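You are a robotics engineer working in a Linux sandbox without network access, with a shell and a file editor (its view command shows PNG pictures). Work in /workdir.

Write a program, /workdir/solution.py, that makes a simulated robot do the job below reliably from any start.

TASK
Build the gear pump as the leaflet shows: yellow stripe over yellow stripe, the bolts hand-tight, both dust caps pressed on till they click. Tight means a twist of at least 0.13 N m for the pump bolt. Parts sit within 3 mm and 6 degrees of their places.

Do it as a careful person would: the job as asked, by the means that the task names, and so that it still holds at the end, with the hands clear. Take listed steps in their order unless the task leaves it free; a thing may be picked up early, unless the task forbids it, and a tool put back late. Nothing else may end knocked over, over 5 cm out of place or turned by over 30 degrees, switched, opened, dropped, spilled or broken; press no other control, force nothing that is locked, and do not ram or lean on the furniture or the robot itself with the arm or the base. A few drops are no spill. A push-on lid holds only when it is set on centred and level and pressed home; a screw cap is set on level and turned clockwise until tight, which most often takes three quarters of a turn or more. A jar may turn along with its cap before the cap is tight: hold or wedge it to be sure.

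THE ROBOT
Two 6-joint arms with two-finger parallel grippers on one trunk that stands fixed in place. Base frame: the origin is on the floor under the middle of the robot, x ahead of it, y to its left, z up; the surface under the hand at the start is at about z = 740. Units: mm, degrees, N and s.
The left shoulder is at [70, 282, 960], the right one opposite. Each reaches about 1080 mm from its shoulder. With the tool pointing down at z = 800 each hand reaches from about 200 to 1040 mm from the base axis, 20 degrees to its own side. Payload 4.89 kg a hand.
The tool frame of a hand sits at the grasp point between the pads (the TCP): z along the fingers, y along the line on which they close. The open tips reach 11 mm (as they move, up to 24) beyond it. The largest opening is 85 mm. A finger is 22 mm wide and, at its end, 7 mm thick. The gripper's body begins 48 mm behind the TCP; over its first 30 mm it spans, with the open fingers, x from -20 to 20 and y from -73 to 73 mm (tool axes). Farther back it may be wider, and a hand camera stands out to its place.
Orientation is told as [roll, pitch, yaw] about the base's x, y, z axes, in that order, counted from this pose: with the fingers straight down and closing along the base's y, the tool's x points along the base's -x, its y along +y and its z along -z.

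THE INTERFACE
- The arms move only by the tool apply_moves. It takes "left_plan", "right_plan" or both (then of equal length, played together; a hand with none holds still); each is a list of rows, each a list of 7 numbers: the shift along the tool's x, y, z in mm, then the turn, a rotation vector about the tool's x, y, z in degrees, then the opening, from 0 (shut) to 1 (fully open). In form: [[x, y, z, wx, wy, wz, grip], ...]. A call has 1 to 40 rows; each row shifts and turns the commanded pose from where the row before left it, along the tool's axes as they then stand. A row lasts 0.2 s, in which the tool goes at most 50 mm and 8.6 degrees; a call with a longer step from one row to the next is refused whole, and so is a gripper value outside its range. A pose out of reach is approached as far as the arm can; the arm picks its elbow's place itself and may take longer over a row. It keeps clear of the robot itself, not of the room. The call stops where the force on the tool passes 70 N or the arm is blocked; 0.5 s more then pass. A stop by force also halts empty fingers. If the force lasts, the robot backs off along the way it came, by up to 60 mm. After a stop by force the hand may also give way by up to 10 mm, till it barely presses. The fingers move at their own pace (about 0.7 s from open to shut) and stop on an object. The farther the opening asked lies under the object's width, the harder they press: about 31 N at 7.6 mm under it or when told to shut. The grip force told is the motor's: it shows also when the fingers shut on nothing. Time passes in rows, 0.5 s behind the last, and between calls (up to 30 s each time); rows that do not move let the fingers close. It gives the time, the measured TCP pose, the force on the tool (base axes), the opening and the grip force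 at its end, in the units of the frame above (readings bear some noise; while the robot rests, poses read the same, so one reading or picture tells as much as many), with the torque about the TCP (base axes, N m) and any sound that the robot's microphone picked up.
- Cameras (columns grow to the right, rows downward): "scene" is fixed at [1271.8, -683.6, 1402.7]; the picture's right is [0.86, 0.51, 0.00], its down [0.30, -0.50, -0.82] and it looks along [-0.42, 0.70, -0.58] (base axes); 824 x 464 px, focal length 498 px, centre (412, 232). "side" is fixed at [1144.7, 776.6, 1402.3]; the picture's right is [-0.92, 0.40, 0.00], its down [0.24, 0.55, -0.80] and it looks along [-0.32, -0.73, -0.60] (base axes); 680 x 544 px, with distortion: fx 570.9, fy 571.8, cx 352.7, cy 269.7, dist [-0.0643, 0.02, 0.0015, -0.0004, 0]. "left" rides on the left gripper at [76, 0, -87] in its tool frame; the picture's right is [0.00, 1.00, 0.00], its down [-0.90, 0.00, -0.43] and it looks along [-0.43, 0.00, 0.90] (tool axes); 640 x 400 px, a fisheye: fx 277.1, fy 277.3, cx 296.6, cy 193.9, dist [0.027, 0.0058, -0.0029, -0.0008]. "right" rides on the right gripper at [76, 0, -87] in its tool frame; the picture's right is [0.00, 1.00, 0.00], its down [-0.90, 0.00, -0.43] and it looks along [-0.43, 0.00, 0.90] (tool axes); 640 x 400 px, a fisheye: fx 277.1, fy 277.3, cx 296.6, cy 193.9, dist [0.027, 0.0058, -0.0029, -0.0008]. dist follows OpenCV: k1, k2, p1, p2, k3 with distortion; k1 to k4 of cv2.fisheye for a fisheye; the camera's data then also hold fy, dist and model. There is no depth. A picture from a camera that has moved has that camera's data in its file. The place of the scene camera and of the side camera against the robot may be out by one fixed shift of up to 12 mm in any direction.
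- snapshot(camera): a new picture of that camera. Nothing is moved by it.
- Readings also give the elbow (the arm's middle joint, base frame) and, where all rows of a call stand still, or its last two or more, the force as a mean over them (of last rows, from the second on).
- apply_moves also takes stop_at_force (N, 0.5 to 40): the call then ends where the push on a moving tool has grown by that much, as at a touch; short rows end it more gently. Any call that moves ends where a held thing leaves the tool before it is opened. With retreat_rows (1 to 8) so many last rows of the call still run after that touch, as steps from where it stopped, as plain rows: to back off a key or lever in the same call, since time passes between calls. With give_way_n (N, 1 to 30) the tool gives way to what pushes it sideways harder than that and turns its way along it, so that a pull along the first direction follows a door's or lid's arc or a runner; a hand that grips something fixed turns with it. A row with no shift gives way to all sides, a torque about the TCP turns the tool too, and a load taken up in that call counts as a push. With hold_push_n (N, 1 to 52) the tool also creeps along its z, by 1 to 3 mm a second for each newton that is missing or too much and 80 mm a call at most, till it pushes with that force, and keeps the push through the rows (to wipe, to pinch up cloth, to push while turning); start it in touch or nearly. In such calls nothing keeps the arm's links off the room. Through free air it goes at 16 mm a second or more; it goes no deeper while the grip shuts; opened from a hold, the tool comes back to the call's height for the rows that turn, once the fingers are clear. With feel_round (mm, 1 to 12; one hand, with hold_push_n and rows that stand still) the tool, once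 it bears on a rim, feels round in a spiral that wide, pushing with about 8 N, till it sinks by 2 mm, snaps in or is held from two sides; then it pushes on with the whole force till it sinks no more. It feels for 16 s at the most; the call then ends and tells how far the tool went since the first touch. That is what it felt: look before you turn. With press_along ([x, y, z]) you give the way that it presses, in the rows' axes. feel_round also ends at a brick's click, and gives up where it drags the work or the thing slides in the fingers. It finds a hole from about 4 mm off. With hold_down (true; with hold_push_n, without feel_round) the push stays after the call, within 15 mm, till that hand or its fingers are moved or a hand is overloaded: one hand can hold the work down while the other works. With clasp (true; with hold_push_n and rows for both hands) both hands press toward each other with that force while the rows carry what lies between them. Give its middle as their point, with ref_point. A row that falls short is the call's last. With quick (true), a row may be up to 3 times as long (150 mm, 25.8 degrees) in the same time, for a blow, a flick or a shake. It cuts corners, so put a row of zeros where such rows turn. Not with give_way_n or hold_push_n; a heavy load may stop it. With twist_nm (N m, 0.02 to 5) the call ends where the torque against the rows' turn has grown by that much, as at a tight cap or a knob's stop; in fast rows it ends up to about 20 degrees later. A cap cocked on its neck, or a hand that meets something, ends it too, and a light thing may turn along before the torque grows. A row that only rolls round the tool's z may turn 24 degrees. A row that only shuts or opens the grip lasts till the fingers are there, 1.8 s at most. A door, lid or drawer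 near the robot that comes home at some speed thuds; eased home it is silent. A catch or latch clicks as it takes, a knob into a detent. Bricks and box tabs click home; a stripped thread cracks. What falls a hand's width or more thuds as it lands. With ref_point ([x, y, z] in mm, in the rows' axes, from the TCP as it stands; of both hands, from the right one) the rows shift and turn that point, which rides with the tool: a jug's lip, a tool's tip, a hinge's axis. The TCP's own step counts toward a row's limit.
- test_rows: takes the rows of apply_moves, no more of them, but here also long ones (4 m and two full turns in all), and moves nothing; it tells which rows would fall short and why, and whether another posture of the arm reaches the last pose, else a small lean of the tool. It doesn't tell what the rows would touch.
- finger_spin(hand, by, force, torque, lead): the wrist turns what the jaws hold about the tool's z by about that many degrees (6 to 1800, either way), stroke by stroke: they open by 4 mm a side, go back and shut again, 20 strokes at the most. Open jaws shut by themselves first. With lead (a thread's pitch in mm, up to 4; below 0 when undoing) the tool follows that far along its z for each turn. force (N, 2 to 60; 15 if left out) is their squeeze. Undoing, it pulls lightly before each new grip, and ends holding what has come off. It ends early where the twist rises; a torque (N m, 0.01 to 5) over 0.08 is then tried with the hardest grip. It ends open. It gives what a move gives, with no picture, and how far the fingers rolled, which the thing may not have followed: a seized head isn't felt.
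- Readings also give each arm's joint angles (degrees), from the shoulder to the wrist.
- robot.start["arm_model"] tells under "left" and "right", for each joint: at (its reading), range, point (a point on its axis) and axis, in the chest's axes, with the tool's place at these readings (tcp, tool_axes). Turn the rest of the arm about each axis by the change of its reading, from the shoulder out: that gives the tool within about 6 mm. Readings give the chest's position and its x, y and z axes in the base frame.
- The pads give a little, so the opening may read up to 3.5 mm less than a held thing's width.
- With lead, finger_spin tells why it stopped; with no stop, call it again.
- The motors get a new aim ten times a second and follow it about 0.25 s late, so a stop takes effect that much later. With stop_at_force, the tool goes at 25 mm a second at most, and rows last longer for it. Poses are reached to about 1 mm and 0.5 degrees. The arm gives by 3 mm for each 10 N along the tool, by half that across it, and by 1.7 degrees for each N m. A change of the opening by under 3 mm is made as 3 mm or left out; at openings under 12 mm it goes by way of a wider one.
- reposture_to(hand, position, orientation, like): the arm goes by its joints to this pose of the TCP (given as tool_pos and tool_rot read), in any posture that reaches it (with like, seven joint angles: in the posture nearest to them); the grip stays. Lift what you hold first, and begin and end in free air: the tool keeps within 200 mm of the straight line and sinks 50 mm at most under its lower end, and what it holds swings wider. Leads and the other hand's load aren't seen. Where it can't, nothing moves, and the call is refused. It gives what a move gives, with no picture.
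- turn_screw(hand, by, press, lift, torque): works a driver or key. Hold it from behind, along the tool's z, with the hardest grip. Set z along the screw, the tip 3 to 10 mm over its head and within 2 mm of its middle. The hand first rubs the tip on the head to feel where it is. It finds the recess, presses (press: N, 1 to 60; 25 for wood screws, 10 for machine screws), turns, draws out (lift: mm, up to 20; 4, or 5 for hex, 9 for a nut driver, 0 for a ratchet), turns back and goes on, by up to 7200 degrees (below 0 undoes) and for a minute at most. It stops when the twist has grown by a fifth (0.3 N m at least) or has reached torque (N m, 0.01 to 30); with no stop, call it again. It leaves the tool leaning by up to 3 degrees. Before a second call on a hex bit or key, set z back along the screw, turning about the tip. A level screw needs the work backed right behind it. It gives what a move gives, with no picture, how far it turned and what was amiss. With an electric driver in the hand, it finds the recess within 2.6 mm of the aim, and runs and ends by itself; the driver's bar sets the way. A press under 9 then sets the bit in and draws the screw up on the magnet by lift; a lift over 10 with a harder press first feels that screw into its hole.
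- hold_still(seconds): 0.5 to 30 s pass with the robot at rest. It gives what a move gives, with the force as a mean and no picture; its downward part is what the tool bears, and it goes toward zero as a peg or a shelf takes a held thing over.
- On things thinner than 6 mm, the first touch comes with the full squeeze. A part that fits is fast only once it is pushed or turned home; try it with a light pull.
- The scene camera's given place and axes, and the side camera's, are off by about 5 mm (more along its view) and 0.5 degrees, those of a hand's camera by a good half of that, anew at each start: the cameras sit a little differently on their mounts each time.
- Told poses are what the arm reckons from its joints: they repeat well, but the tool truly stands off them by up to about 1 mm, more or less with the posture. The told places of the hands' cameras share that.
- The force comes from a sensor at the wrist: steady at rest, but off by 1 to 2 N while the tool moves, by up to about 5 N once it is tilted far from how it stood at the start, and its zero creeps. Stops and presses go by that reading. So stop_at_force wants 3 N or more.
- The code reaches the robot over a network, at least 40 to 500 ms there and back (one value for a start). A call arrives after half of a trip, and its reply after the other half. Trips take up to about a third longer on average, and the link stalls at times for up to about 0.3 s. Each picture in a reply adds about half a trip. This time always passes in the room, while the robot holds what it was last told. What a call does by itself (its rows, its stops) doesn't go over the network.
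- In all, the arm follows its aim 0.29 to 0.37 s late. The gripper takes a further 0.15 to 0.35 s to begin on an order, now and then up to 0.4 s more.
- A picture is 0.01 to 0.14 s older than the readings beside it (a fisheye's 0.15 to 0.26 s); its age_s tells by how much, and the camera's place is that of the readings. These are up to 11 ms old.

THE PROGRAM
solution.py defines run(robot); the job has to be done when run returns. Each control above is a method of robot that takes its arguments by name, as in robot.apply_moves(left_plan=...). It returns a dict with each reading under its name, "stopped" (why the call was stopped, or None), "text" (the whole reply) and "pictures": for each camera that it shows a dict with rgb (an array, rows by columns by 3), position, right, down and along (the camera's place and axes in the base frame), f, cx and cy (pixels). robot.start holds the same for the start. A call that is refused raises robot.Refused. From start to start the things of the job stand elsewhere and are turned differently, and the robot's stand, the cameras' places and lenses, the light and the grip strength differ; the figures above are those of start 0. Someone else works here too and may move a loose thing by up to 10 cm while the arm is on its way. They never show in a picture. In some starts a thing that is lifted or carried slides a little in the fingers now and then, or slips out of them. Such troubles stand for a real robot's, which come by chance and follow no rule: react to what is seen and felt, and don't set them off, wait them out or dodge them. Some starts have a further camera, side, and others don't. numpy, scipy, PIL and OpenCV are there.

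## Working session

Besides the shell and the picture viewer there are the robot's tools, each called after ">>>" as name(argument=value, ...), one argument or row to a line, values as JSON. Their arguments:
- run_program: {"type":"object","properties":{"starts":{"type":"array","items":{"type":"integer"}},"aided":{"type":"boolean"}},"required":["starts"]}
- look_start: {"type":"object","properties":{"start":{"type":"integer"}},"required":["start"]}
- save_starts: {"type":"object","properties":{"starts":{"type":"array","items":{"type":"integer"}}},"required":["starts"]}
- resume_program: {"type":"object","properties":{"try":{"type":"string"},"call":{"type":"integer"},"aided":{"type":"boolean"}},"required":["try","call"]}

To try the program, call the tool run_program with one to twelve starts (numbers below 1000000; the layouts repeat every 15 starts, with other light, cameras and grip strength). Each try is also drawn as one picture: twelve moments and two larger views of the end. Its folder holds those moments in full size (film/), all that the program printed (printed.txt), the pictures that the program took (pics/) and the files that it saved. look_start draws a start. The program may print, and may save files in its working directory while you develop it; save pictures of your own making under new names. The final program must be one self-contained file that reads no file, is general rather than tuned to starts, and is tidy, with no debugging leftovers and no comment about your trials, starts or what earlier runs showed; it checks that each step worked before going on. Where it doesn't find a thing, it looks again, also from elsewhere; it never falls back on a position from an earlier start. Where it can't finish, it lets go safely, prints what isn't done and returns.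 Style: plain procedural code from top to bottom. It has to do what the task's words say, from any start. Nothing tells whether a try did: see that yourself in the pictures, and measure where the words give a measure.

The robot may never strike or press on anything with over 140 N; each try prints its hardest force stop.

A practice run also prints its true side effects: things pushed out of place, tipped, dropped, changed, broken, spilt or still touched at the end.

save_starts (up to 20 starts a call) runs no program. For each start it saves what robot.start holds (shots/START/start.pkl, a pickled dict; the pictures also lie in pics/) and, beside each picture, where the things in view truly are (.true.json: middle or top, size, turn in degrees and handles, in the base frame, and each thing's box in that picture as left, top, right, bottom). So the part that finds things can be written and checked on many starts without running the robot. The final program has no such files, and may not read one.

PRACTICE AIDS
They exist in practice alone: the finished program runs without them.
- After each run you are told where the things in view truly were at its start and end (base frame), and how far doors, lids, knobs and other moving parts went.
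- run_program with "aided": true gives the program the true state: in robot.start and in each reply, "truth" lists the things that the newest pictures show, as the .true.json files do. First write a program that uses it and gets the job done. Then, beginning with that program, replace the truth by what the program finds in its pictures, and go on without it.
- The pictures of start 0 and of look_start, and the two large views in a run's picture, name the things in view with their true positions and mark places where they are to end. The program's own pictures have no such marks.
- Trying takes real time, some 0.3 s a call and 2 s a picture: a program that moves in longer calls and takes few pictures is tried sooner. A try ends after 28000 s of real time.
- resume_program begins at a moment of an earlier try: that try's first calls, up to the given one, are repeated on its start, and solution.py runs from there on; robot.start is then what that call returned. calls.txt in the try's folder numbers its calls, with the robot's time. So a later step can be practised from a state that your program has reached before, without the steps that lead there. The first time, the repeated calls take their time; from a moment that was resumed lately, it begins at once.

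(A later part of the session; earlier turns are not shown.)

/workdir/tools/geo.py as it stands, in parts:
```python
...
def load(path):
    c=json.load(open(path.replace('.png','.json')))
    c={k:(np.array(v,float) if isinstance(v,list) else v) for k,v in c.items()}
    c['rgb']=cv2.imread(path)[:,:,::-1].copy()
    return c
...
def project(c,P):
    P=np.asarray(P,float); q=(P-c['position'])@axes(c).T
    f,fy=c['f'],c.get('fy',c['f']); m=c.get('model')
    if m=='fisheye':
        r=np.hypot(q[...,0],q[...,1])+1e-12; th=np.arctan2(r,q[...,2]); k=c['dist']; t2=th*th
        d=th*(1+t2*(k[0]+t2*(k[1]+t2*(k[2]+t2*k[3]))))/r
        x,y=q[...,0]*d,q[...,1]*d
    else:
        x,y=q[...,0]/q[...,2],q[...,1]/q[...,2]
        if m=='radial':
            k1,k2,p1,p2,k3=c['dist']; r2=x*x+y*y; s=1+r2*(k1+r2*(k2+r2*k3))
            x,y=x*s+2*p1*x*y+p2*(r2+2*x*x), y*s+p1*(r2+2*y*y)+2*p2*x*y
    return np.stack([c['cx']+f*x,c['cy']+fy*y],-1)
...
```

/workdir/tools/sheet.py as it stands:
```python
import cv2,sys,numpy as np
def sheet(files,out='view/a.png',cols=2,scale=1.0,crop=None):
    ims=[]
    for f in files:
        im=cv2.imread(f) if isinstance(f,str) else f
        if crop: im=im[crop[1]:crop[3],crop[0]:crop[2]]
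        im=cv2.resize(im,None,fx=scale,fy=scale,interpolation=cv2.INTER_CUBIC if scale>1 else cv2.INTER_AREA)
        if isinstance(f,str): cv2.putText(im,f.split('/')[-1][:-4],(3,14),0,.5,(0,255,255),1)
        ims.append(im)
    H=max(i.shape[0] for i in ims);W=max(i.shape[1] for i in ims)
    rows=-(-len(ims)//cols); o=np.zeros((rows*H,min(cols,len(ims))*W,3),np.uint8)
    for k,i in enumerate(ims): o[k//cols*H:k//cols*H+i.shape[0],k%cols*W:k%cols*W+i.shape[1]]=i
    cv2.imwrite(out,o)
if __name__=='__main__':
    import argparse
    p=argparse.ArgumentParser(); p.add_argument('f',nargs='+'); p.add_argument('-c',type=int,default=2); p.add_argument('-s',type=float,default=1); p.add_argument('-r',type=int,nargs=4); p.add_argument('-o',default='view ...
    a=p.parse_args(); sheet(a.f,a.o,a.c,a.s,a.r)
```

View /workdir/view/a.png

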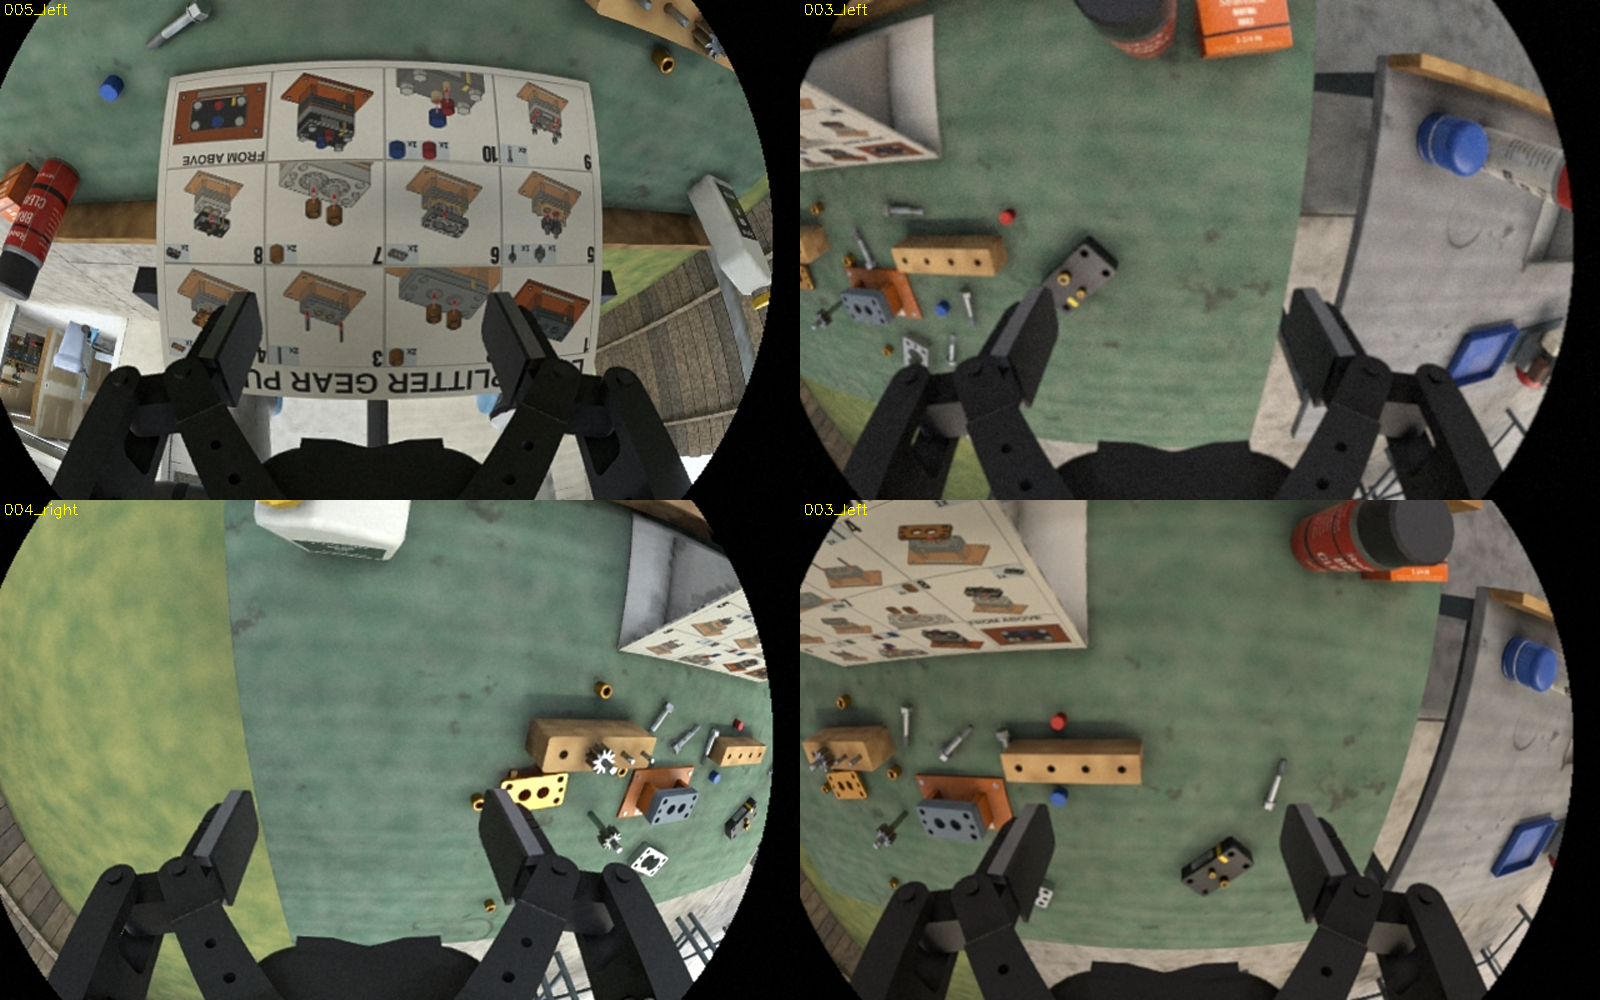

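```bash
mkdir -p /workdir/src; cd /workdir/src; cat > 10_geometry.py <<'E'


# ---------------------------------------------------------------- poses

def frame(position=(0, 0, 0), turn=(0, 0, 0)):
    """A 4 x 4 pose from a position and a rotation vector in degrees."""
    pose = np.eye(4)
    pose[:3, :3] = cv2.Rodrigues(np.radians(np.array(turn, float)))[0]
    pose[:3, 3] = position
    return pose


def flat(x, y, z, yaw=0.0):
    return frame((x, y, z), (0, 0, yaw))


def inverse(pose):
    return np.linalg.inv(pose)


def carry(pose, points):
    return np.asarray(points, float) @ pose[:3, :3].T + pose[:3, 3]


def shifted(pose, shift):
    moved = pose.copy()
    moved[:3, 3] += shift
    return moved


def raised(pose, height):
    return shifted(pose, (0, 0, height))


def turn_of(pose):
    return np.degrees(Rotation.from_matrix(pose[:3, :3]).as_rotvec())


def yaw_of(pose):
    return np.degrees(np.arctan2(pose[1, 0], pose[0, 0]))


def wrapped(angle, period=360.0):
    return (angle + period / 2) % period - period / 2


def length(vector):
    return np.linalg.norm(vector, axis=-1)


def unit(vector):
    return vector / (length(vector)[..., None] + 1e-12)


def gap(a, b):
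    """Distance and angle between two poses."""
    return length(a[:3, 3] - b[:3, 3]), length(turn_of(inverse(a) @ b))


def between(a, b, step, angle):
    """Poses along the straight way from a to b, without a and with b."""
    distance, turned = gap(a, b)
    count = int(max(1, np.ceil(distance / step), np.ceil(turned / angle)))
    turn = turn_of(inverse(a) @ b)
    shares = np.arange(1, count + 1) / count
    return [shifted(a @ frame(turn=turn * s), (b[:3, 3] - a[:3, 3]) * s) for s in shares]
E
cat > 30_camera.py <<'E'


# ---------------------------------------------------------------- pictures

def make_view(hand, picture, tool, width):
    """A picture of a hand's camera, with its colours taken relative to the bench mat."""
    told = np.eye(4)
    told[:3] = np.array([picture[key] for key in ("right", "down", "along", "position")], float).T
    rgb = cv2.GaussianBlur(picture["rgb"].astype(np.float32), (0, 0), 0.6)
    view = {"hand": hand, "told": told, "tool": tool, "dist": picture["dist"],
            "focal": np.array([picture["f"], picture["fy"]]), "centre": np.array([picture["cx"], picture["cy"]])}
    rows, columns = np.indices(rgb.shape[:2])
    free = (np.hypot(columns - picture["cx"], rows - picture["cy"]) < 1.1 * picture["f"]).astype(np.uint8)
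    view["free"] = free
    logs = np.log(rgb + 6)
    tint = np.dstack([logs[..., 0] - logs[..., 1], logs[..., 2] - logs[..., 1]])
    green = (free > 0) & (tint[..., 0] < -0.08) & (tint[..., 1] > tint[..., 0] - 0.15) & (tint[..., 1] < 0.12)
    mat = np.median(rgb[green] if green.sum() > 500 else rgb[free > 0], axis=0)
    view["rgb"] = rgb / mat
    return view


def camera_pose(view):
    return view["told"] @ view.get("mount", world["mount"][view["hand"]])


def project(view, points):
    pose = camera_pose(view)
    local = (points - pose[:3, 3]) @ pose[:3, :3]
    radius = np.hypot(local[..., 0], local[..., 1]) + 1e-9
    angle = np.arctan2(radius, local[..., 2])
    a2, k = np.minimum(angle, 1.5) ** 2, view["dist"]
    bent = angle * (1 + a2 * (k[0] + a2 * (k[1] + a2 * (k[2] + a2 * k[3]))))
    return view["centre"] + view["focal"] * local[..., :2] * (bent / radius)[..., None]


def sample(image, pixels):
    """The picture's values at any array of pixel places."""
    places = pixels.astype(np.float32).reshape(-1, pixels.shape[-2], 2)
    values = cv2.remap(image, places[..., 0], places[..., 1], cv2.INTER_LINEAR)
    return values.reshape(pixels.shape[:-1] + image.shape[2:])


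# ---------------------------------------------------------------- fitting outlines

def circle(x, y, z, radius, colour, hole=False, arc=(0, 360), count=None):
    """Outline rows: a point, its tangent, the way outward, and the colour weights that fall there."""
    count = count or int(np.clip(3 * radius, 16, 40) * (arc[1] - arc[0]) / 360)
    angle = np.radians(arc[0] + (arc[1] - arc[0]) * (np.arange(count) + 0.5) / count)
    out = np.stack([np.cos(angle), np.sin(angle), 0 * angle], 1)
    return np.hstack([(x, y, z) + radius * out, np.cross((0, 0, 1), out), -out if hole else out,
                      np.tile(colour, (count, 1))])


def line(a, b, outward, colour, count):
    a, b = np.array(a, float), np.array(b, float)
    points = a + (b - a) * ((np.arange(count) + 0.5) / count)[:, None]
    return np.hstack([points, np.tile(np.r_[unit(b - a), outward, colour], (count, 1))])


def find_edges(view, pose, outline, span):
    """For each outline point the nearest strong edge across it: place, normal and weight."""
    points = carry(pose, outline[:, :3])
    pixels = project(view, points)
    along = unit(project(view, points + 0.1 * outline[:, 3:6] @ pose[:3, :3].T) - pixels)
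    outward = project(view, points + 0.1 * outline[:, 6:9] @ pose[:3, :3].T) - pixels
    normal = along[:, ::-1] * (1, -1)
    normal *= np.where((normal * outward).sum(1) < 0, -1, 1)[:, None]
    offsets = np.arange(-span - 1, span + 1.01, 0.5)
    probes = pixels[:, None] + offsets[None, :, None] * normal[:, None]
    slope = sample(view["rgb"], probes - 0.6 * normal[:, None]) - sample(view["rgb"], probes + 0.6 * normal[:, None])
    colour = outline[:, None, 9:]
    fall = np.where(colour.any(2), (slope * colour).sum(2), length(slope) + 3 * slope.std(2))
    peak = (fall[:, 1:-1] >= fall[:, :-2]) & (fall[:, 1:-1] >= fall[:, 2:])
    best = 1 + np.argmax(peak * fall[:, 1:-1] * np.exp(-0.5 * (offsets[1:-1] / span) ** 2), 1)
    each = np.arange(len(best))
    before, top, after = fall[each, best - 1], fall[each, best], fall[each, best + 1]
    offset = offsets[best] + 0.25 * np.clip((before - after) / np.minimum(before - 2 * top + after, -1e-6), -1, 1)
    seen = sample(view["free"], probes).min(1) > 0
    weight = seen * peak[each, best - 1] * np.clip((top - 0.02) / 0.08, 0, 1)
    return pixels + offset[:, None] * normal, normal, weight, seen


def fit_edges(scene, outline_of, sigma, spans):
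    """Fits the numbers that scene(numbers) turns into pairs of a view and a pose.

    Gives the numbers and the share of the visible outline that lies on an edge."""
    sigma = np.array(sigma, float)
    x = np.zeros(len(sigma))
    for span in spans:
        pairs = scene(x * sigma)
        outlines = [outline_of(carry(inverse(pose), camera_pose(view)[:3, 3])) for view, pose in pairs]
        edges = [find_edges(view, pose, outline, span) for (view, pose), outline in zip(pairs, outlines)]
        weight, seen = (np.concatenate([e[i] for e in edges]) for i in (2, 3))

        def misses(numbers):
            return np.concatenate([((project(view, carry(pose, outline[:, :3])) - e[0]) * e[1]).sum(1)
                                   for (view, pose), outline, e in zip(scene(numbers * sigma), outlines, edges)])

        miss = misses(x)
        slopes = np.stack([(misses(x + 0.01 * step) - miss) / 0.01 for step in np.eye(len(x))], 1)
        change = np.zeros(len(x))
        for _ in range(8):
            trust = weight / (1 + ((miss + slopes @ change) / (0.3 * span)) ** 2)
            change = -np.linalg.solve(slopes.T @ (trust[:, None] * slopes) + 2 * np.eye(len(x)),
                                      slopes.T @ (trust * miss) + 2 * x)
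        x = x + change
    on_edge = (weight > 0.3) & (abs(miss + slopes @ change) < 1.0)
    return x * sigma, on_edge.sum() / max(seen.sum(), 0.5 * len(seen))
E
cat > ../tools/dev.py <<'E'
"""offline access to the program's parts"""
import glob, json, os, sys, pickle, time
import numpy as np, cv2
from scipy.spatial.transform import Rotation
from scipy import ndimage
np.set_printoptions(precision=2,suppress=True,linewidth=150)
sys.path.insert(0,'/workdir/tools')
from sheet import sheet
world={'mount':{'left':np.eye(4),'right':np.eye(4)}}
for f in sorted(glob.glob('/workdir/src/[0-9]*.py')): exec(compile(open(f).read(),f,'exec'))
NOM=np.eye(4); NOM[:3]=np.array([[0,1,0],[-.9030,0,-.4297],[-.4297,0,.9030],[76.2,0,-86.9]]).T
def loadview(path,width=85):
    c=json.load(open(path.replace('.png','.json'))); c['rgb']=cv2.imread(path)[:,:,::-1].copy()
    T=np.eye(4); T[:3]=np.array([c[k] for k in ('right','down','along','position')]).T
    v=make_view('left' if 'left' in path else 'right',c,T@np.linalg.inv(NOM),width); v['raw']=c['rgb']; v['path']=path
    return v
def overlay(view,items,scale=5,size=None):
    uv=np.vstack([project(view,carry(p,o[:,:3])) for p,o in items]); c=(uv.min(0)+uv.max(0))/2
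    h=size or int((uv.max(0)-uv.min(0)).max()/2+8); scale=scale if size else 200/h
    M=np.array([[scale,0,-(c[0]-h)*scale],[0,scale,-(c[1]-h)*scale]])
    im=cv2.warpAffine(np.ascontiguousarray(view['raw'][:,:,::-1]),M,(int(2*h*scale),int(2*h*scale)),flags=cv2.INTER_CUBIC)
    for q in uv@M[:,:2].T+M[:,2]: cv2.circle(im,(int(round(q[0])),int(round(q[1]))),1,(255,0,255),-1)
    return im
E
cd ..; cat > tools/meas2.py <<'E'
from dev import *
P='runs/003_start0/pics/'; L=lambda n:loadview(P+n+'_left.png')
LUM=(1/3,1/3,1/3)
def holes(z,bore=10.3,d=4.2,b=5.5):
    return np.vstack([circle(s*15.25,0,z,bore,LUM,True) for s in(-1,1) if bore]+[circle(s*46,0,z,d,LUM,True) for s in(-1,1) if d]+[circle(s*42,t*19,z,b,LUM,True) for s in(-1,1) for t in(-1,1)])
vs=[L(n) for n in ('027','029','032','034','037','039','042','069','064','057')]
def scene(x): return [(dict(v,mount=frame(x[:3],x[3:6])),flat(860+x[6],x[7],800+x[8],90+x[9])) for v in vs[:8]]
x,q=fit_edges(scene,lambda e:holes(0),[3,3,5,.4,.4,.4,5,5,5,2],(5,4,3,2,1.5,1.5)); print(x,q)
world['mount']['left']=frame(x[:3],x[3:6])
for n in ('047','027','032','042','029'):
    v=L(n); y,q=fit_edges(lambda x:[(v,flat(950+x[0],172+x[1],762+x[2],123+x[3]))],lambda e:holes(0,0,4.4,5.6),[3,3,8,3],(5,4,3,2,1.5)); print('housing',n,y,q)
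E
python3 tools/meas2.py
```

```text
[-0.29 -0.88 -1.54 -0.25 -0.02  0.09 -0.09 -0.28 -0.56 -0.16] 0.9799679487179487
housing 047 [ 0.   -0.28 -2.42  0.17] 1.0
housing 027 [ 0.33 -0.81 -1.95  0.12] 1.0
housing 032 [-0.35 -0.92 -1.38 -0.06] 0.875
housing 042 [-0.2   0.38 -4.11 -1.64] 0.5416666666666666
housing 029 [ 0.64 -0.52 -2.06  0.66] 0.5104166666666666
```

```bash
cd /workdir; cat > tools/meas3.py <<'E'
from dev import *
from scipy.optimize import least_squares
P='runs/003_start0/pics/'; L=lambda n:loadview(P+n+'_left.png')
LUM=(1/3,1/3,1/3); ANY=(0,0,0); YEL=(.5,.5,-1)
def holes(z,bore=10.3,d=4.2,b=5.5):
    return np.vstack([circle(s*15.25,0,z,bore,LUM,True) for s in(-1,1) if bore]+[circle(s*46,0,z,d,LUM,True) for s in(-1,1) if d]+[circle(s*42,t*19,z,b,LUM,True) for s in(-1,1) for t in(-1,1)])
vs=[L(n) for n in ('027','029','032','034','037','039','042','069')]
def scene(x): return [(dict(v,mount=frame(x[:3],x[3:6])),flat(860+x[6],x[7],802+x[8],90+x[9])) for v in vs[:8]]
x,q=fit_edges(scene,lambda e:holes(0),[3,3,5,.4,.4,.4,5,5,.01,2],(5,4,3,2,1.5,1.5)); print(x,q)
world['mount']['left']=frame(x[:3],x[3:6]); np.save('tools/mount0.npy',world['mount']['left'])
def ov(v,pose,hx,hy,res=.25,grid=10):
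    a,b=np.meshgrid(np.arange(-hx,hx,res),np.arange(hy,-hy,-res)); uv=project(v,carry(pose,np.stack([a,b,0*a],-1)))
    im=cv2.remap(v['raw'],uv[...,0].astype('f'),uv[...,1].astype('f'),cv2.INTER_CUBIC)[:,:,::-1].copy()
    for i in range(-300,301,grid):
        for j in range(-300,301,grid): cv2.circle(im,(int(round((i+hx)/res)),int(round((hy-j)/res))),2 if i==j==0 else 1,(255,0,255),-1)
    return im
v=L('052')
y,q=fit_edges(lambda x:[(v,flat(1022+x[0],318+x[1],768+x[2],89+x[3]))],lambda e:holes(0,0,0,5.6),[3,3,8,3],(5,4,3,2,1.5)); print('cover',y,q)
T=flat(1022+y[0],318+y[1],768+y[2],89+y[3])
sheet([ov(v,T,65,35),ov(v,raised(T,782-T[2,3]),65,35),ov(L('047'),flat(950,172,762,123),65,35),
 ov(L('029'),flat(860,0,746,90),130,70,.5),ov(L('034'),flat(860,0,746,90),130,70,.5),ov(L('064'),flat(775,200,780,90),130,70,.5),
 ov(L('069'),flat(775,200,780,90),130,70,.5),ov(loadview(P+'085_right.png'),flat(750,-211,802,90),130,70,.5),ov(loadview(P+'080_right.png'),flat(841,-288,757,89),65,35)],cols=3)
E
python3 tools/meas3.py
```

```text
[-0.28  0.21 -3.84 -0.26 -0.02  0.1  -0.09 -0.28 -0.   -0.17] 0.9799679487179487
cover [ 0.43  0.46  1.37 -0.18] 0.0625
```

View /workdir/view/a.png

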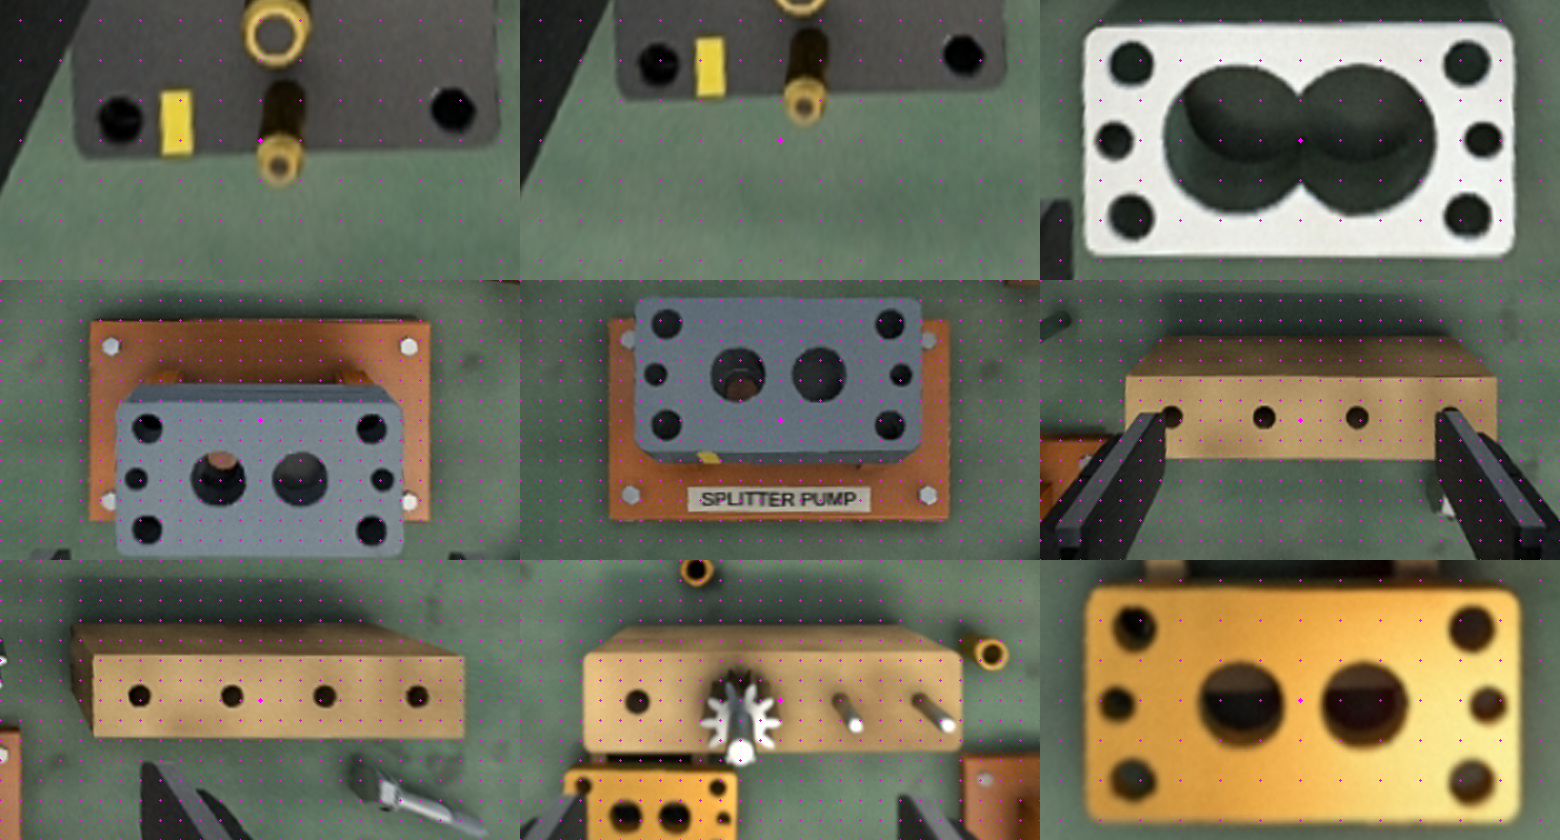

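```bash
cd /workdir; cat > tools/meas4.py <<'E'
from dev import *
exec(open('tools/meas3.py').read().split("vs=[")[0].split('import least_squares')[1])
exec("def ov"+open('tools/meas3.py').read().split("def ov")[1].split("v=L('052')")[0])
world['mount']['left']=np.load('tools/mount0.npy')
v=L('052')
y,q=fit_edges(lambda x:[(v,flat(997+x[0],324+x[1],768+x[2],91+x[3]))],lambda e:holes(0,0,0,5.6),[3,3,8,3],(6,5,4,3,2,1.5)); print('cover',y,q)
T=flat(997+y[0],324+y[1],768+y[2],91+y[3])
out=[ov(v,T,65,35),ov(v,raised(T,782-T[2,3]),65,35)]
# leaflet
def card(x):
    W,Lg,t=420+x[3],300+x[4],np.radians(30+x[5]); up=np.array([0,np.sin(t),np.cos(t)])
    a,b=np.array([-W/2,0,x[6]]),np.array([W/2,0,x[6]]); c,d=a+up*Lg,b+up*Lg
    return np.vstack([line(a,b,-up,ANY,30),line(a,c,(-1,0,0),ANY,30),line(b,d,(1,0,0),ANY,30),line(c,d,up,ANY,30)])
vs=[L(n) for n in ('005','007','014','017','019')]+[loadview('data/survey0/pics/'+n+'.png') for n in ('000_left','000_right','003_left','007_left')]
from scipy.optimize import least_squares
x=np.zeros(7); T0=lambda x:flat(625+x[0],25+x[1],740,91+x[2])
for span in (12,10,8,6,4,3,2,2):
    E=[find_edges(v,T0(x),card(x),span) for v in vs]
    x=least_squares(lambda x:np.concatenate([((project(v,carry(T0(x),card(x)[:,:3]))-e[0])*e[1]).sum(1)*e[2] for v,e in zip(vs,E)]),x,loss='cauchy',f_scale=span/4).x
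print(x)
sheet(out+[overlay(v,[(T0(x),card(x))],1,230) for v in (vs[0],vs[3],vs[5],vs[8])],cols=3)
E
python3 tools/meas4.py
```

```text
cover [ 1.82  0.74 -0.06 -0.36] 0.96875
[ 4.23 -1.88  0.11  0.27 -6.03  0.1   5.56]
```

View /workdir/view/a.png

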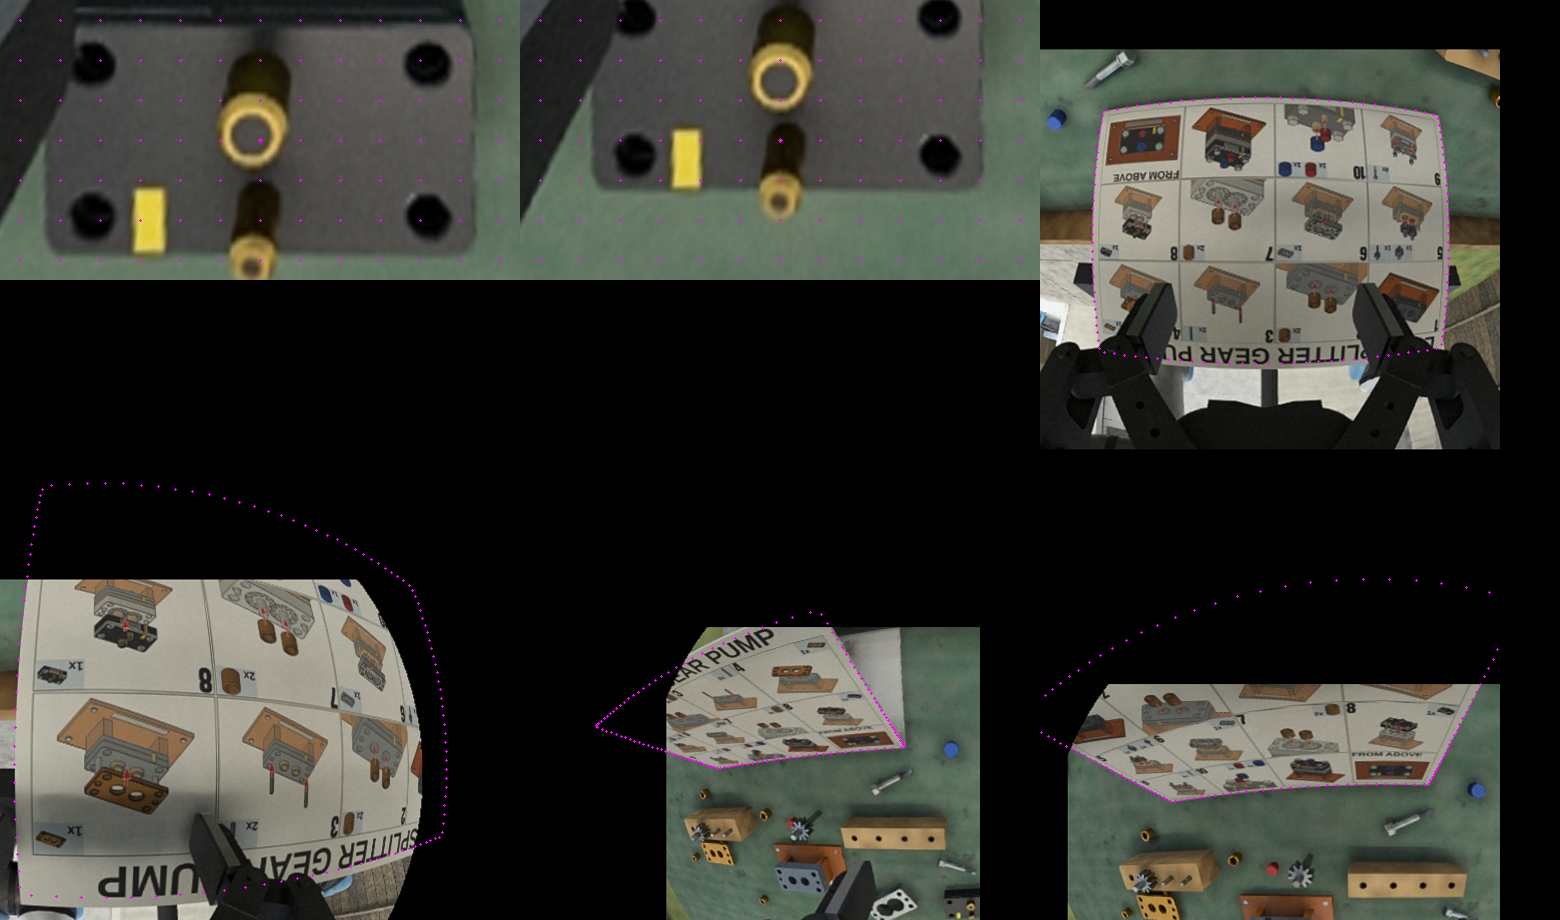

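```bash
cd /workdir
cat > src/00_head.py <<'E'
"""Builds the log splitter gear pump as its leaflet shows. Units: mm, degrees, N."""
import itertools

import cv2
import numpy as np
from scipy import ndimage
from scipy.spatial.transform import Rotation

HANDS = ("left", "right")
DOWN = np.diag([-1.0, 1.0, -1.0, 1.0])
world = {"mount": {hand: np.eye(4) for hand in HANDS}}
E
cat > src/20_motion.py <<'E'


# ---------------------------------------------------------------- talking to the robot

def note(reply):
    world["reply"] = reply
    return reply


def tool_pose(hand):
    reply = world["reply"]
    pose = frame(reply[hand + "_tool_pos"])
    pose[:3, :3] = Rotation.from_euler("xyz", reply[hand + "_tool_rot"], degrees=True).as_matrix()
    return pose @ DOWN


def opening(hand):
    return world["reply"][hand + "_width"]


def force(hand):
    return np.array(world["reply"][hand + "_wrist_force"], float)


def tip_reach(width):
    """How far the fingertips stand beyond the TCP at this opening."""
    return float(np.interp(width, (0, 10, 21, 34, 47, 59, 72, 85), (24, 24.4, 24.1, 23.1, 21.6, 19.4, 15.9, 10.7)))


def rows_through(hand, poses):
    rows, last = [], world["aim"][hand]
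    for pose in poses:
        step = inverse(last) @ pose
        rows.append([*map(float, step[:3, 3]), *map(float, turn_of(step)), min(1.0, world["grip"][hand] / 85)])
        last = pose
    return rows


def play(hand, poses, **options):
    """Runs the commanded pose through these poses. Gives False where the robot stopped early."""
    for first in range(0, len(poses), 40):
        chunk = [world["aim"][hand]] + poses[first:first + 40]
        reply = note(world["robot"].apply_moves(**{hand + "_plan": rows_through(hand, chunk[1:])}, **options))
        world["aim"][hand] = chunk[-1]
        if reply["stopped"] or "hold_push_n" in options:
            reached = tool_pose(hand)
            nearest = min(chunk, key=lambda pose: sum(gap(pose, reached)))
            shift, way = reached[:3, 3] - nearest[:3, 3], unit(chunk[-1][:3, 3] - chunk[0][:3, 3])
            along = way * (shift @ way)
            straight = "stop_at_force" in options and length(shift - along) < 1.5
            world["aim"][hand] = shifted(nearest, along if straight else shift)
        if reply["stopped"]:
            return False
    return True


def glide(hand, pose, step=40.0, **options):
    return play(hand, between(world["aim"][hand], pose, step, 8), **options)


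def settle(hand, pose, within=0.3):
    """Corrects small errors until the measured pose is the wanted one."""
    for _ in range(6):
        reached = tool_pose(hand)
        error, turn = pose[:3, 3] - reached[:3, 3], turn_of(inverse(reached) @ pose)
        if length(error[:2]) < within and abs(error[2]) < 1 and length(turn) < 0.8:
            break
        glide(hand, shifted(world["aim"][hand] @ frame(turn=turn * (0.7 if length(turn) > 0.6 else 0)), 0.6 * error))
    world["aim"][hand] = pose


def set_grip(hand, width):
    world["grip"][hand] = width
    play(hand, [world["aim"][hand]])


def look(hand):
    picture = world["robot"].snapshot(camera=hand)["pictures"][hand]
    return make_view(hand, picture, tool_pose(hand), opening(hand))
E
cat > tools/exp_common.py <<'E'
import pickle, os
np.set_printoptions(precision=2,suppress=True,linewidth=150)
LUM=(1/3,1/3,1/3); ANY=(0,0,0); RED=(1,0,0)
def holes(z,bore=10.3,d=4.2,b=5.5,c=LUM):
    return np.vstack([circle(s*15.25,0,z,bore,c,True) for s in(-1,1) if bore]+[circle(s*46,0,z,d,c,True) for s in(-1,1) if d]+[circle(s*42,t*19,z,b,c,True) for s in(-1,1) for t in(-1,1)])
def begin(robot):
    world['robot']=robot; note(robot.start); world['aim']={h:tool_pose(h) for h in HANDS}; world['grip']={h:85. for h in HANDS}
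def show(h,tag=''):
    r=world['reply']; print(tag,'t',r['t'],r[h+'_tool_pos'],r[h+'_tool_rot'],'F',r[h+'_wrist_force'],'w',r[h+'_width'],r[h+'_gripper_force'],(r['stopped'] or '')[:60],{k:v for k,v in r.items() if 'sound' in k or 'reach' in k} or '')
def extra():
    print('   |',' | '.join(l for l in world['reply']['text'].split('\n') if not l.startswith(('left_','right_','chest','t:','left joints','right joints'))))
def T(x,y,z,yaw=0,tilt=0): return flat(x,y,z,yaw)@frame(turn=(0,-tilt,0))@DOWN
def over(h,pose,z=900):
    a=world['aim'][h]; p=[]
    for q in (raised(a,max(0,z-a[2,3])),raised(pose,max(0,z-pose[2,3])),pose):
        if sum(gap(a,q))>.01: p+=between(a,q,40,8); a=q
    return play(h,p)
def calibrate(h,x,y,yaw,poses):
    vs=[]
    for p in poses: over(h,p); vs.append(look(h))
    def scene(k): return [(dict(v,mount=frame(k[:3],k[3:6])),flat(x+k[6],y+k[7],802+k[8],yaw+k[9])) for v in vs]
    k,q=fit_edges(scene,lambda e:holes(0),[3,3,5,.4,.4,.4,5,5,5,2],(8,6,4,3,2,1.5,1.5)); print('cal',h,k,q)
    world['mount'][h]=frame(k[:3],k[3:6]); world['pump']=flat(x+k[6],y+k[7],740+k[8],yaw+k[9])
def fitpart(v,pose,outline,sig=(3,3,.01,3),spans=(6,4,3,2,1.5)):
    k,q=fit_edges(lambda k:[(v,pose@flat(*k))],outline if callable(outline) else lambda e:outline,sig,spans)
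    p=pose@flat(*k); print('   fit',p[:3,3],round(yaw_of(p),2),round(q,2)); return p
def touch(h,depth,f=6,step=1.5): return glide(h,raised(world['aim'][h],-depth),step,stop_at_force=f)
def save(name): pickle.dump({k:v for k,v in world.items() if k not in('robot','reply')},open(name,'wb'))
def restore(robot,path):
    world.update(pickle.load(open(path,'rb'))); world['robot']=robot; note(robot.start)
E
cat > /tmp/main.py <<'E'
def capture(h,at,depth,offs,f=8):
    for dx,dy in offs:
        p=shifted(at,(dx,dy,0)); glide(h,p); settle(h,p); e=tool_pose(h)[:3,3]-at[:3,3]
        touch(h,depth,f); r=tool_pose(h)[:3,3]-at[:3,3]; print('   off',e[:2],'->',r,force(h),opening(h),world['reply']['t'])
def run(robot):
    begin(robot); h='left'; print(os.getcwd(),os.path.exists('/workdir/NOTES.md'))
    calibrate(h,840,100,-90,[T(840,100,900,0),T(840,100,890,80),T(840,100,890,0,25),T(820,100,890,0,-20),T(840,100,890,-90),T(840,100,890,-175),T(840,100,950,-90)])
    P=world['pump']
    over(h,T(840,68,840,0)); set_grip(h,0); touch(h,20,4); show(h,'base touch'); 
    ring=np.vstack([circle(0,0,20,10,RED),circle(0,0,20,6.2,RED,True)])
    for (x,y),s in (((774,321),-1),((810,244),1)):
        world['grip'][h]=36; over(h,T(x,y,800,90)); b=fitpart(look(h),flat(x,y,740),ring)
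        g=T(b[0,3],b[1,3],760-6.5+24.1,90); glide(h,g,10); settle(h,g); b=fitpart(look(h),b,ring)
        set_grip(h,0); show(h,'grip'); b=fitpart(look(h),b,ring); held=inverse(tool_pose(h))@b; print(held[:3,3])
        tgt=flat(*carry(P,(s*15.25,0,0))[:2],802+2,yaw_of(b))@inverse(held)
        over(h,tgt); show(h,'over'); v=look(h); fitpart(v,tool_pose(h)@held,ring,(3,3,3,.01)); fitpart(v,raised(P,62),holes(0,0))
        capture(h,tgt,8,[(2,0),(1.3,0),(.8,0),(0,1.3),(0,.8),(.4,0),(0,0)] if s<0 else [(0,0)])
        touch(h,10,15); show(h,'down'); extra(); set_grip(h,34); glide(h,raised(world['aim'][h],30)); look(h)
    pin=circle(0,0,50,3.5,ANY)
    for (x,y),s in (((950,281),-1),((950,241),1)):
        world['grip'][h]=26; over(h,T(x,y,860,90),880); b=fitpart(look(h),flat(x,y,774),pin,spans=(3,2,1.5))
        g=T(x,y,824-17+24.3,90); glide(h,g,10); settle(h,g); show(h,'at'); b=fitpart(look(h),b,pin,spans=(3,2,1.5))
        set_grip(h,0); show(h,'grip'); b=fitpart(look(h),b,pin,spans=(3,2,1.5)); held=inverse(tool_pose(h))@b; print(held[:3,3])
        glide(h,raised(g,40),8); show(h,'lifted')
        tgt=flat(*carry(P,(s*46,0,0))[:2],802+2,yaw_of(b))@inverse(held)
        over(h,tgt,880); show(h,'over'); v=look(h); fitpart(v,tool_pose(h)@held,pin,(3,3,.01,.01),(3,2,1.5))
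        capture(h,tgt,8,[(2,0),(1.3,0),(.8,0),(0,1.3),(0,.8),(.4,0),(0,0)] if s<0 else [(0,0)])
        touch(h,20,15); show(h,'down'); extra(); set_grip(h,26); glide(h,raised(world['aim'][h],30)); look(h)
    save('w.pkl')
E
cat > tools/mkexp.sh <<'E'
cat /workdir/src/[0-3]*.py /workdir/tools/exp_common.py /tmp/main.py > /workdir/solution.py
E
sh tools/mkexp.sh
```

```text
(no output)
```

>>> run_program(
  starts=[13],
  aided=true,
)

```text
start 13: the program ran to its end; ended at 218 s after 163 calls; force stops 0; side effects: none; picture: runs/007_start13/film.png
truly, at the start (base frame, mm): bronze bushing middle [774.0, 321.0, 750.0], turned -161.0 degrees; bronze bushing middle [810.0, 244.0, 750.0], turned -59.0 degrees; bronze bushing middle [753.0, 212.0, 750.0], turned 160.0 degrees; bronze bushing middle [706.0, 128.0, 750.0], turned -166.0 degrees; dowel pin middle [950.0, 281.0, 799.0], turned -90.0 degrees; dowel pin middle [950.0, 241.0, 799.0], turned -90.0 degrees; drive gear middle [626.0, 166.0, 790.0], turned 102.0 degrees; idler gear middle [950.0, 331.0, 813.0], turned -90.0 degrees; wear plate middle [864.0, 398.0, 753.0], turned -93.0 degrees; gear housing middle [663.0, 5.0, 751.0], turned 95.0 degrees; pump cover middle [1025.0, -333.0, 761.0], turned -94.0 degrees; blue dust cap middle [735.0, 1.0, 749.0], turned 97.0 degrees; red dust cap middle [759.0, -364.0, 749.0], turned -133.0 degrees; pump bolt middle [822.0, -127.0, 747.0], turned -55.0 degrees; pump bolt middle [829.0, -50.0, 747.0], turned -97.0 degrees; pump bolt middle [864.0, -381.0, 747.0], turned -77.0 degrees
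truly, at the end (base frame, mm): bronze bushing middle [840.0, 115.0, 800.0], turned -161.0 degrees; bronze bushing middle [840.0, 85.0, 800.0], turned -59.0 degrees; bronze bushing middle [753.0, 212.0, 750.0], turned 160.0 degrees; bronze bushing middle [706.0, 128.0, 750.0], turned -166.0 degrees; dowel pin middle [840.0, 146.0, 815.0], turned -90.0 degrees; dowel pin middle [840.0, 54.0, 815.0], turned -90.0 degrees; drive gear middle [626.0, 166.0, 790.0], turned 102.0 degrees; idler gear middle [950.0, 331.0, 813.0], turned -90.0 degrees; wear plate middle [864.0, 398.0, 753.0], turned -93.0 degrees; gear housing middle [663.0, 5.0, 751.0], turned 95.0 degrees; pump cover middle [1025.0, -333.0, 761.0], turned -94.0 degrees; blue dust cap middle [735.0, 1.0, 749.0], turned 97.0 degrees; red dust cap middle [759.0, -364.0, 749.0], turned -133.0 degrees; pump bolt middle [822.0, -127.0, 747.0], turned -55.0 degrees; pump bolt middle [829.0, -50.0, 747.0], turned -97.0 degrees; pump bolt middle [864.0, -381.0, 747.0], turned -77.0 degrees
1, 90.1] F [0.0, -0.3, -0.5] w 20.1 43.2  
   fit [839.87  84.96 803.53] 0.0 0.58
   fit [840.61 100.15 801.55] -90.08 0.76
   off [-0.    0.05] -> [ 0.4  -0.45 -6.9 ] [ 1.7 -3.1 -0.2] 20.1 120.6
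down t 122.9 [839.9, 85.2, 827.7] [-0.4, 0.2, 90.1] F [-1.1, -2.4, 5.5] w 20.1 42.8  
   | 
   fit [948.78 281.01 774.  ] 0.0 0.62
at t 130.4 [949.9, 280.9, 831.9] [-0.2, 0.1, 90.1] F [0.0, 0.3, 0.4] w 25.7 0.0  
   fit [950.01 280.45 774.  ] 0.0 0.5
grip t 132.2 [949.9, 280.9, 832.0] [-0.2, 0.1, 90.1] F [0.0, 0.1, 0.4] w 8.0 42.8  
   fit [949.88 280.13 774.  ] 0.0 0.69
[ 0.66  0.22 58.  ]
lifted t 134.4 [950.3, 280.8, 871.6] [-0.2, 0.1, 90.1] F [0.1, 0.3, -0.7] w 8.0 42.8  
over t 136.7 [840.0, 146.9, 862.7] [-0.3, 0.1, 90.1] F [-0.1, -0.2, -0.7] w 8.0 43.0  
   fit [840.35 146.28 804.7 ] 0.0 0.75
   off [ 2.94 -0.24] -> [ 2.84 -0.14 -2.2 ] [ 0.  -0.3  0.9] 8.0 146.4
   off [1.84 0.56] -> [ 1.74  0.56 -2.  ] [ 0.2 -0.3 -0.9] 8.0 156.1
   off [0.94 0.26] -> [ 0.94  0.16 -2.4 ] [ 0.   0.3 -0.1] 8.0 162.4
   off [0.04 1.16] -> [ 0.24  1.06 -2.2 ] [-0.3 -0.3  0.7] 8.0 166.6
   off [-0.06  1.26] -> [ 0.14  1.36 -2.1 ] [-0.1 -0.2  0. ] 8.0 176.3
   off [0.24 0.06] -> [-0.06 -0.74 -7.3 ] [-0.2 -1.7  0.1] 8.0 183.5
   off [-0.16 -0.14] -> [-0.16 -0.14 -7.4 ] [-0.4 -0.6 -0.5] 8.0 186.6
down t 189.7 [840.3, 146.4, 847.6] [-0.2, 0.1, 90.1] F [0.4, 0.4, 0.6] w 8.0 43.2 stopped in row 12 (left hand): the force on the tool changed 
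   | stopped in row 12 (left hand): the force on the tool changed by as much as was asked; the commanded pose now lies on the row's line, as far along as the tool got
   fit [949.96 239.87 774.  ] 0.0 0.69
at t 199.6 [949.8, 240.8, 832.1] [-0.2, 0.1, 90.1] F [0.6, -0.4, -0.5] w 26.4 0.1  
   fit [949.91 240.16 774.  ] 0.0 0.56
grip t 201.6 [949.8, 240.8, 832.0] [-0.2, 0.1, 90.1] F [0.7, -0.2, -0.6] w 8.0 42.8  
   fit [949.9  240.29 774.  ] 0.0 0.69
[ 0.4  0.1 58. ]
lifted t 203.8 [950.0, 240.9, 871.4] [-0.2, 0.1, 90.1] F [0.1, -0.5, -1.2] w 8.0 42.7  
over t 206.3 [839.6, 55.2, 862.4] [-0.3, 0.1, 90.1] F [0.3, 0.1, -0.6] w 8.0 42.5  
   fit [840.05  54.4  804.4 ] 0.0 0.75
   off [ 0.27 -0.08] -> [-0.23 -0.48 -4.6 ] [-0.3 -1.9 -0.2] 8.0 212.0
down t 215.2 [840.1, 54.4, 847.8] [-0.2, 0.1, 90.1] F [0.2, -0.1, 0.2] w 8.0 43.1 stopped in row 13 (left hand): the force on the tool changed 
   | stopped in row 13 (left hand): the force on the tool changed by as much as was asked; the commanded pose now lies on the row's line, as far along as the tool got
```

```bash
cd /workdir; head -42 runs/007*/printed.txt | cut -c1-170; tail -1 runs/007*/calls.txt
```

```text
/workdir/runs/007_start13 True
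cal left [ 0.09  2.9  -3.4  -0.38 -0.11  0.12  0.44  0.17 -0.45 -0.01] 1.0
base touch t 33.5 [841.2, 68.5, 825.9] [-0.1, -1.0, 0.0] F [0.6, 0.1, -0.4] w 0.0 33.0 stopped in row 13 (left hand): the force on the tool changed 
   fit [774.35 320.05 740.  ] 0.0 0.69
   fit [774.09 319.83 740.  ] 0.0 0.6
grip t 47.8 [774.2, 320.7, 777.6] [-0.4, 0.0, 90.1] F [0.1, 0.1, -0.2] w 19.6 42.8  
   fit [774.8  319.96 740.  ] 0.0 0.56
[ 0.74 -0.34 37.6 ]
over t 51.4 [839.2, 116.1, 841.8] [-0.8, -0.2, 90.2] F [-0.3, -0.3, -0.3] w 19.6 42.7  
   fit [839.65 115.53 803.98] 0.1 0.54
   fit [840.35 100.32 801.55] -90.15 0.65
   off [2.06 0.44] -> [ 1.96  0.24 -1.9 ] [0.3 0.1 0.4] 19.6 61.2
   off [0.86 0.14] -> [ 0.76  0.14 -2.2 ] [-0.9 -0.3  0.8] 19.6 70.6
   off [ 0.86 -0.06] -> [ 0.06 -0.46 -7.6 ] [-1.  -2.5 -1.1] 19.6 73.7
   off [-0.14  1.54] -> [ 0.06  1.54 -2.1 ] [-0.2 -0.9  0.6] 19.6 79.9
   off [-0.04  0.64] -> [-0.04 -0.06 -2.9 ] [ 0.2 -2.9  0.3] 19.6 86.4
   off [ 1.16 -0.36] -> [-0.04 -0.36 -7.4 ] [-1.5 -2.1  0.4] 19.6 95.7
   off [ 0.06 -0.06] -> [-0.04 -0.36 -7.1 ] [-0.2 -0.5 -0.2] 19.6 98.9
down t 101.1 [840.0, 115.8, 827.6] [-0.6, 0.0, 90.1] F [-4.1, -1.3, 5.7] w 19.6 42.8  
   | 
   fit [809.96 244.17 740.  ] 0.0 0.69
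   fit [810.48 243.55 740.  ] 0.0 0.67
grip t 113.7 [809.8, 244.3, 777.9] [-0.2, 0.1, 90.1] F [0.3, -0.4, -0.1] w 20.1 42.8  
   fit [810.74 243.67 740.  ] 0.0 0.56
[ 0.56 -0.81 37.9 ]
over t 117.1 [839.5, 85.5, 841.2] [-0.2, 0.1, 90.1] F [0.0, -0.3, -0.5] w 20.1 43.2  
   fit [839.87  84.96 803.53] 0.0 0.58
   fit [840.61 100.15 801.55] -90.08 0.76
   off [-0.    0.05] -> [ 0.4  -0.45 -6.9 ] [ 1.7 -3.1 -0.2] 20.1 120.6
down t 122.9 [839.9, 85.2, 827.7] [-0.4, 0.2, 90.1] F [-1.1, -2.4, 5.5] w 20.1 42.8  
   | 
   fit [948.78 281.01 774.  ] 0.0 0.62
at t 130.4 [949.9, 280.9, 831.9] [-0.2, 0.1, 90.1] F [0.0, 0.3, 0.4] w 25.7 0.0  
   fit [950.01 280.45 774.  ] 0.0 0.5
grip t 132.2 [949.9, 280.9, 832.0] [-0.2, 0.1, 90.1] F [0.0, 0.1, 0.4] w 8.0 42.8  
   fit [949.88 280.13 774.  ] 0.0 0.69
[ 0.66  0.22 58.  ]
lifted t 134.4 [950.3, 280.8, 871.6] [-0.2, 0.1, 90.1] F [0.1, 0.3, -0.7] w 8.0 42.8  
over t 136.7 [840.0, 146.9, 862.7] [-0.3, 0.1, 90.1] F [-0.1, -0.2, -0.7] w 8.0 43.0  
   fit [840.35 146.28 804.7 ] 0.0 0.75
   off [ 2.94 -0.24] -> [ 2.84 -0.14 -2.2 ] [ 0.  -0.3  0.9] 8.0 146.4
   off [1.84 0.56] -> [ 1.74  0.56 -2.  ] [ 0.2 -0.3 -0.9] 8.0 156.1
163 218.1 s snapshot
```

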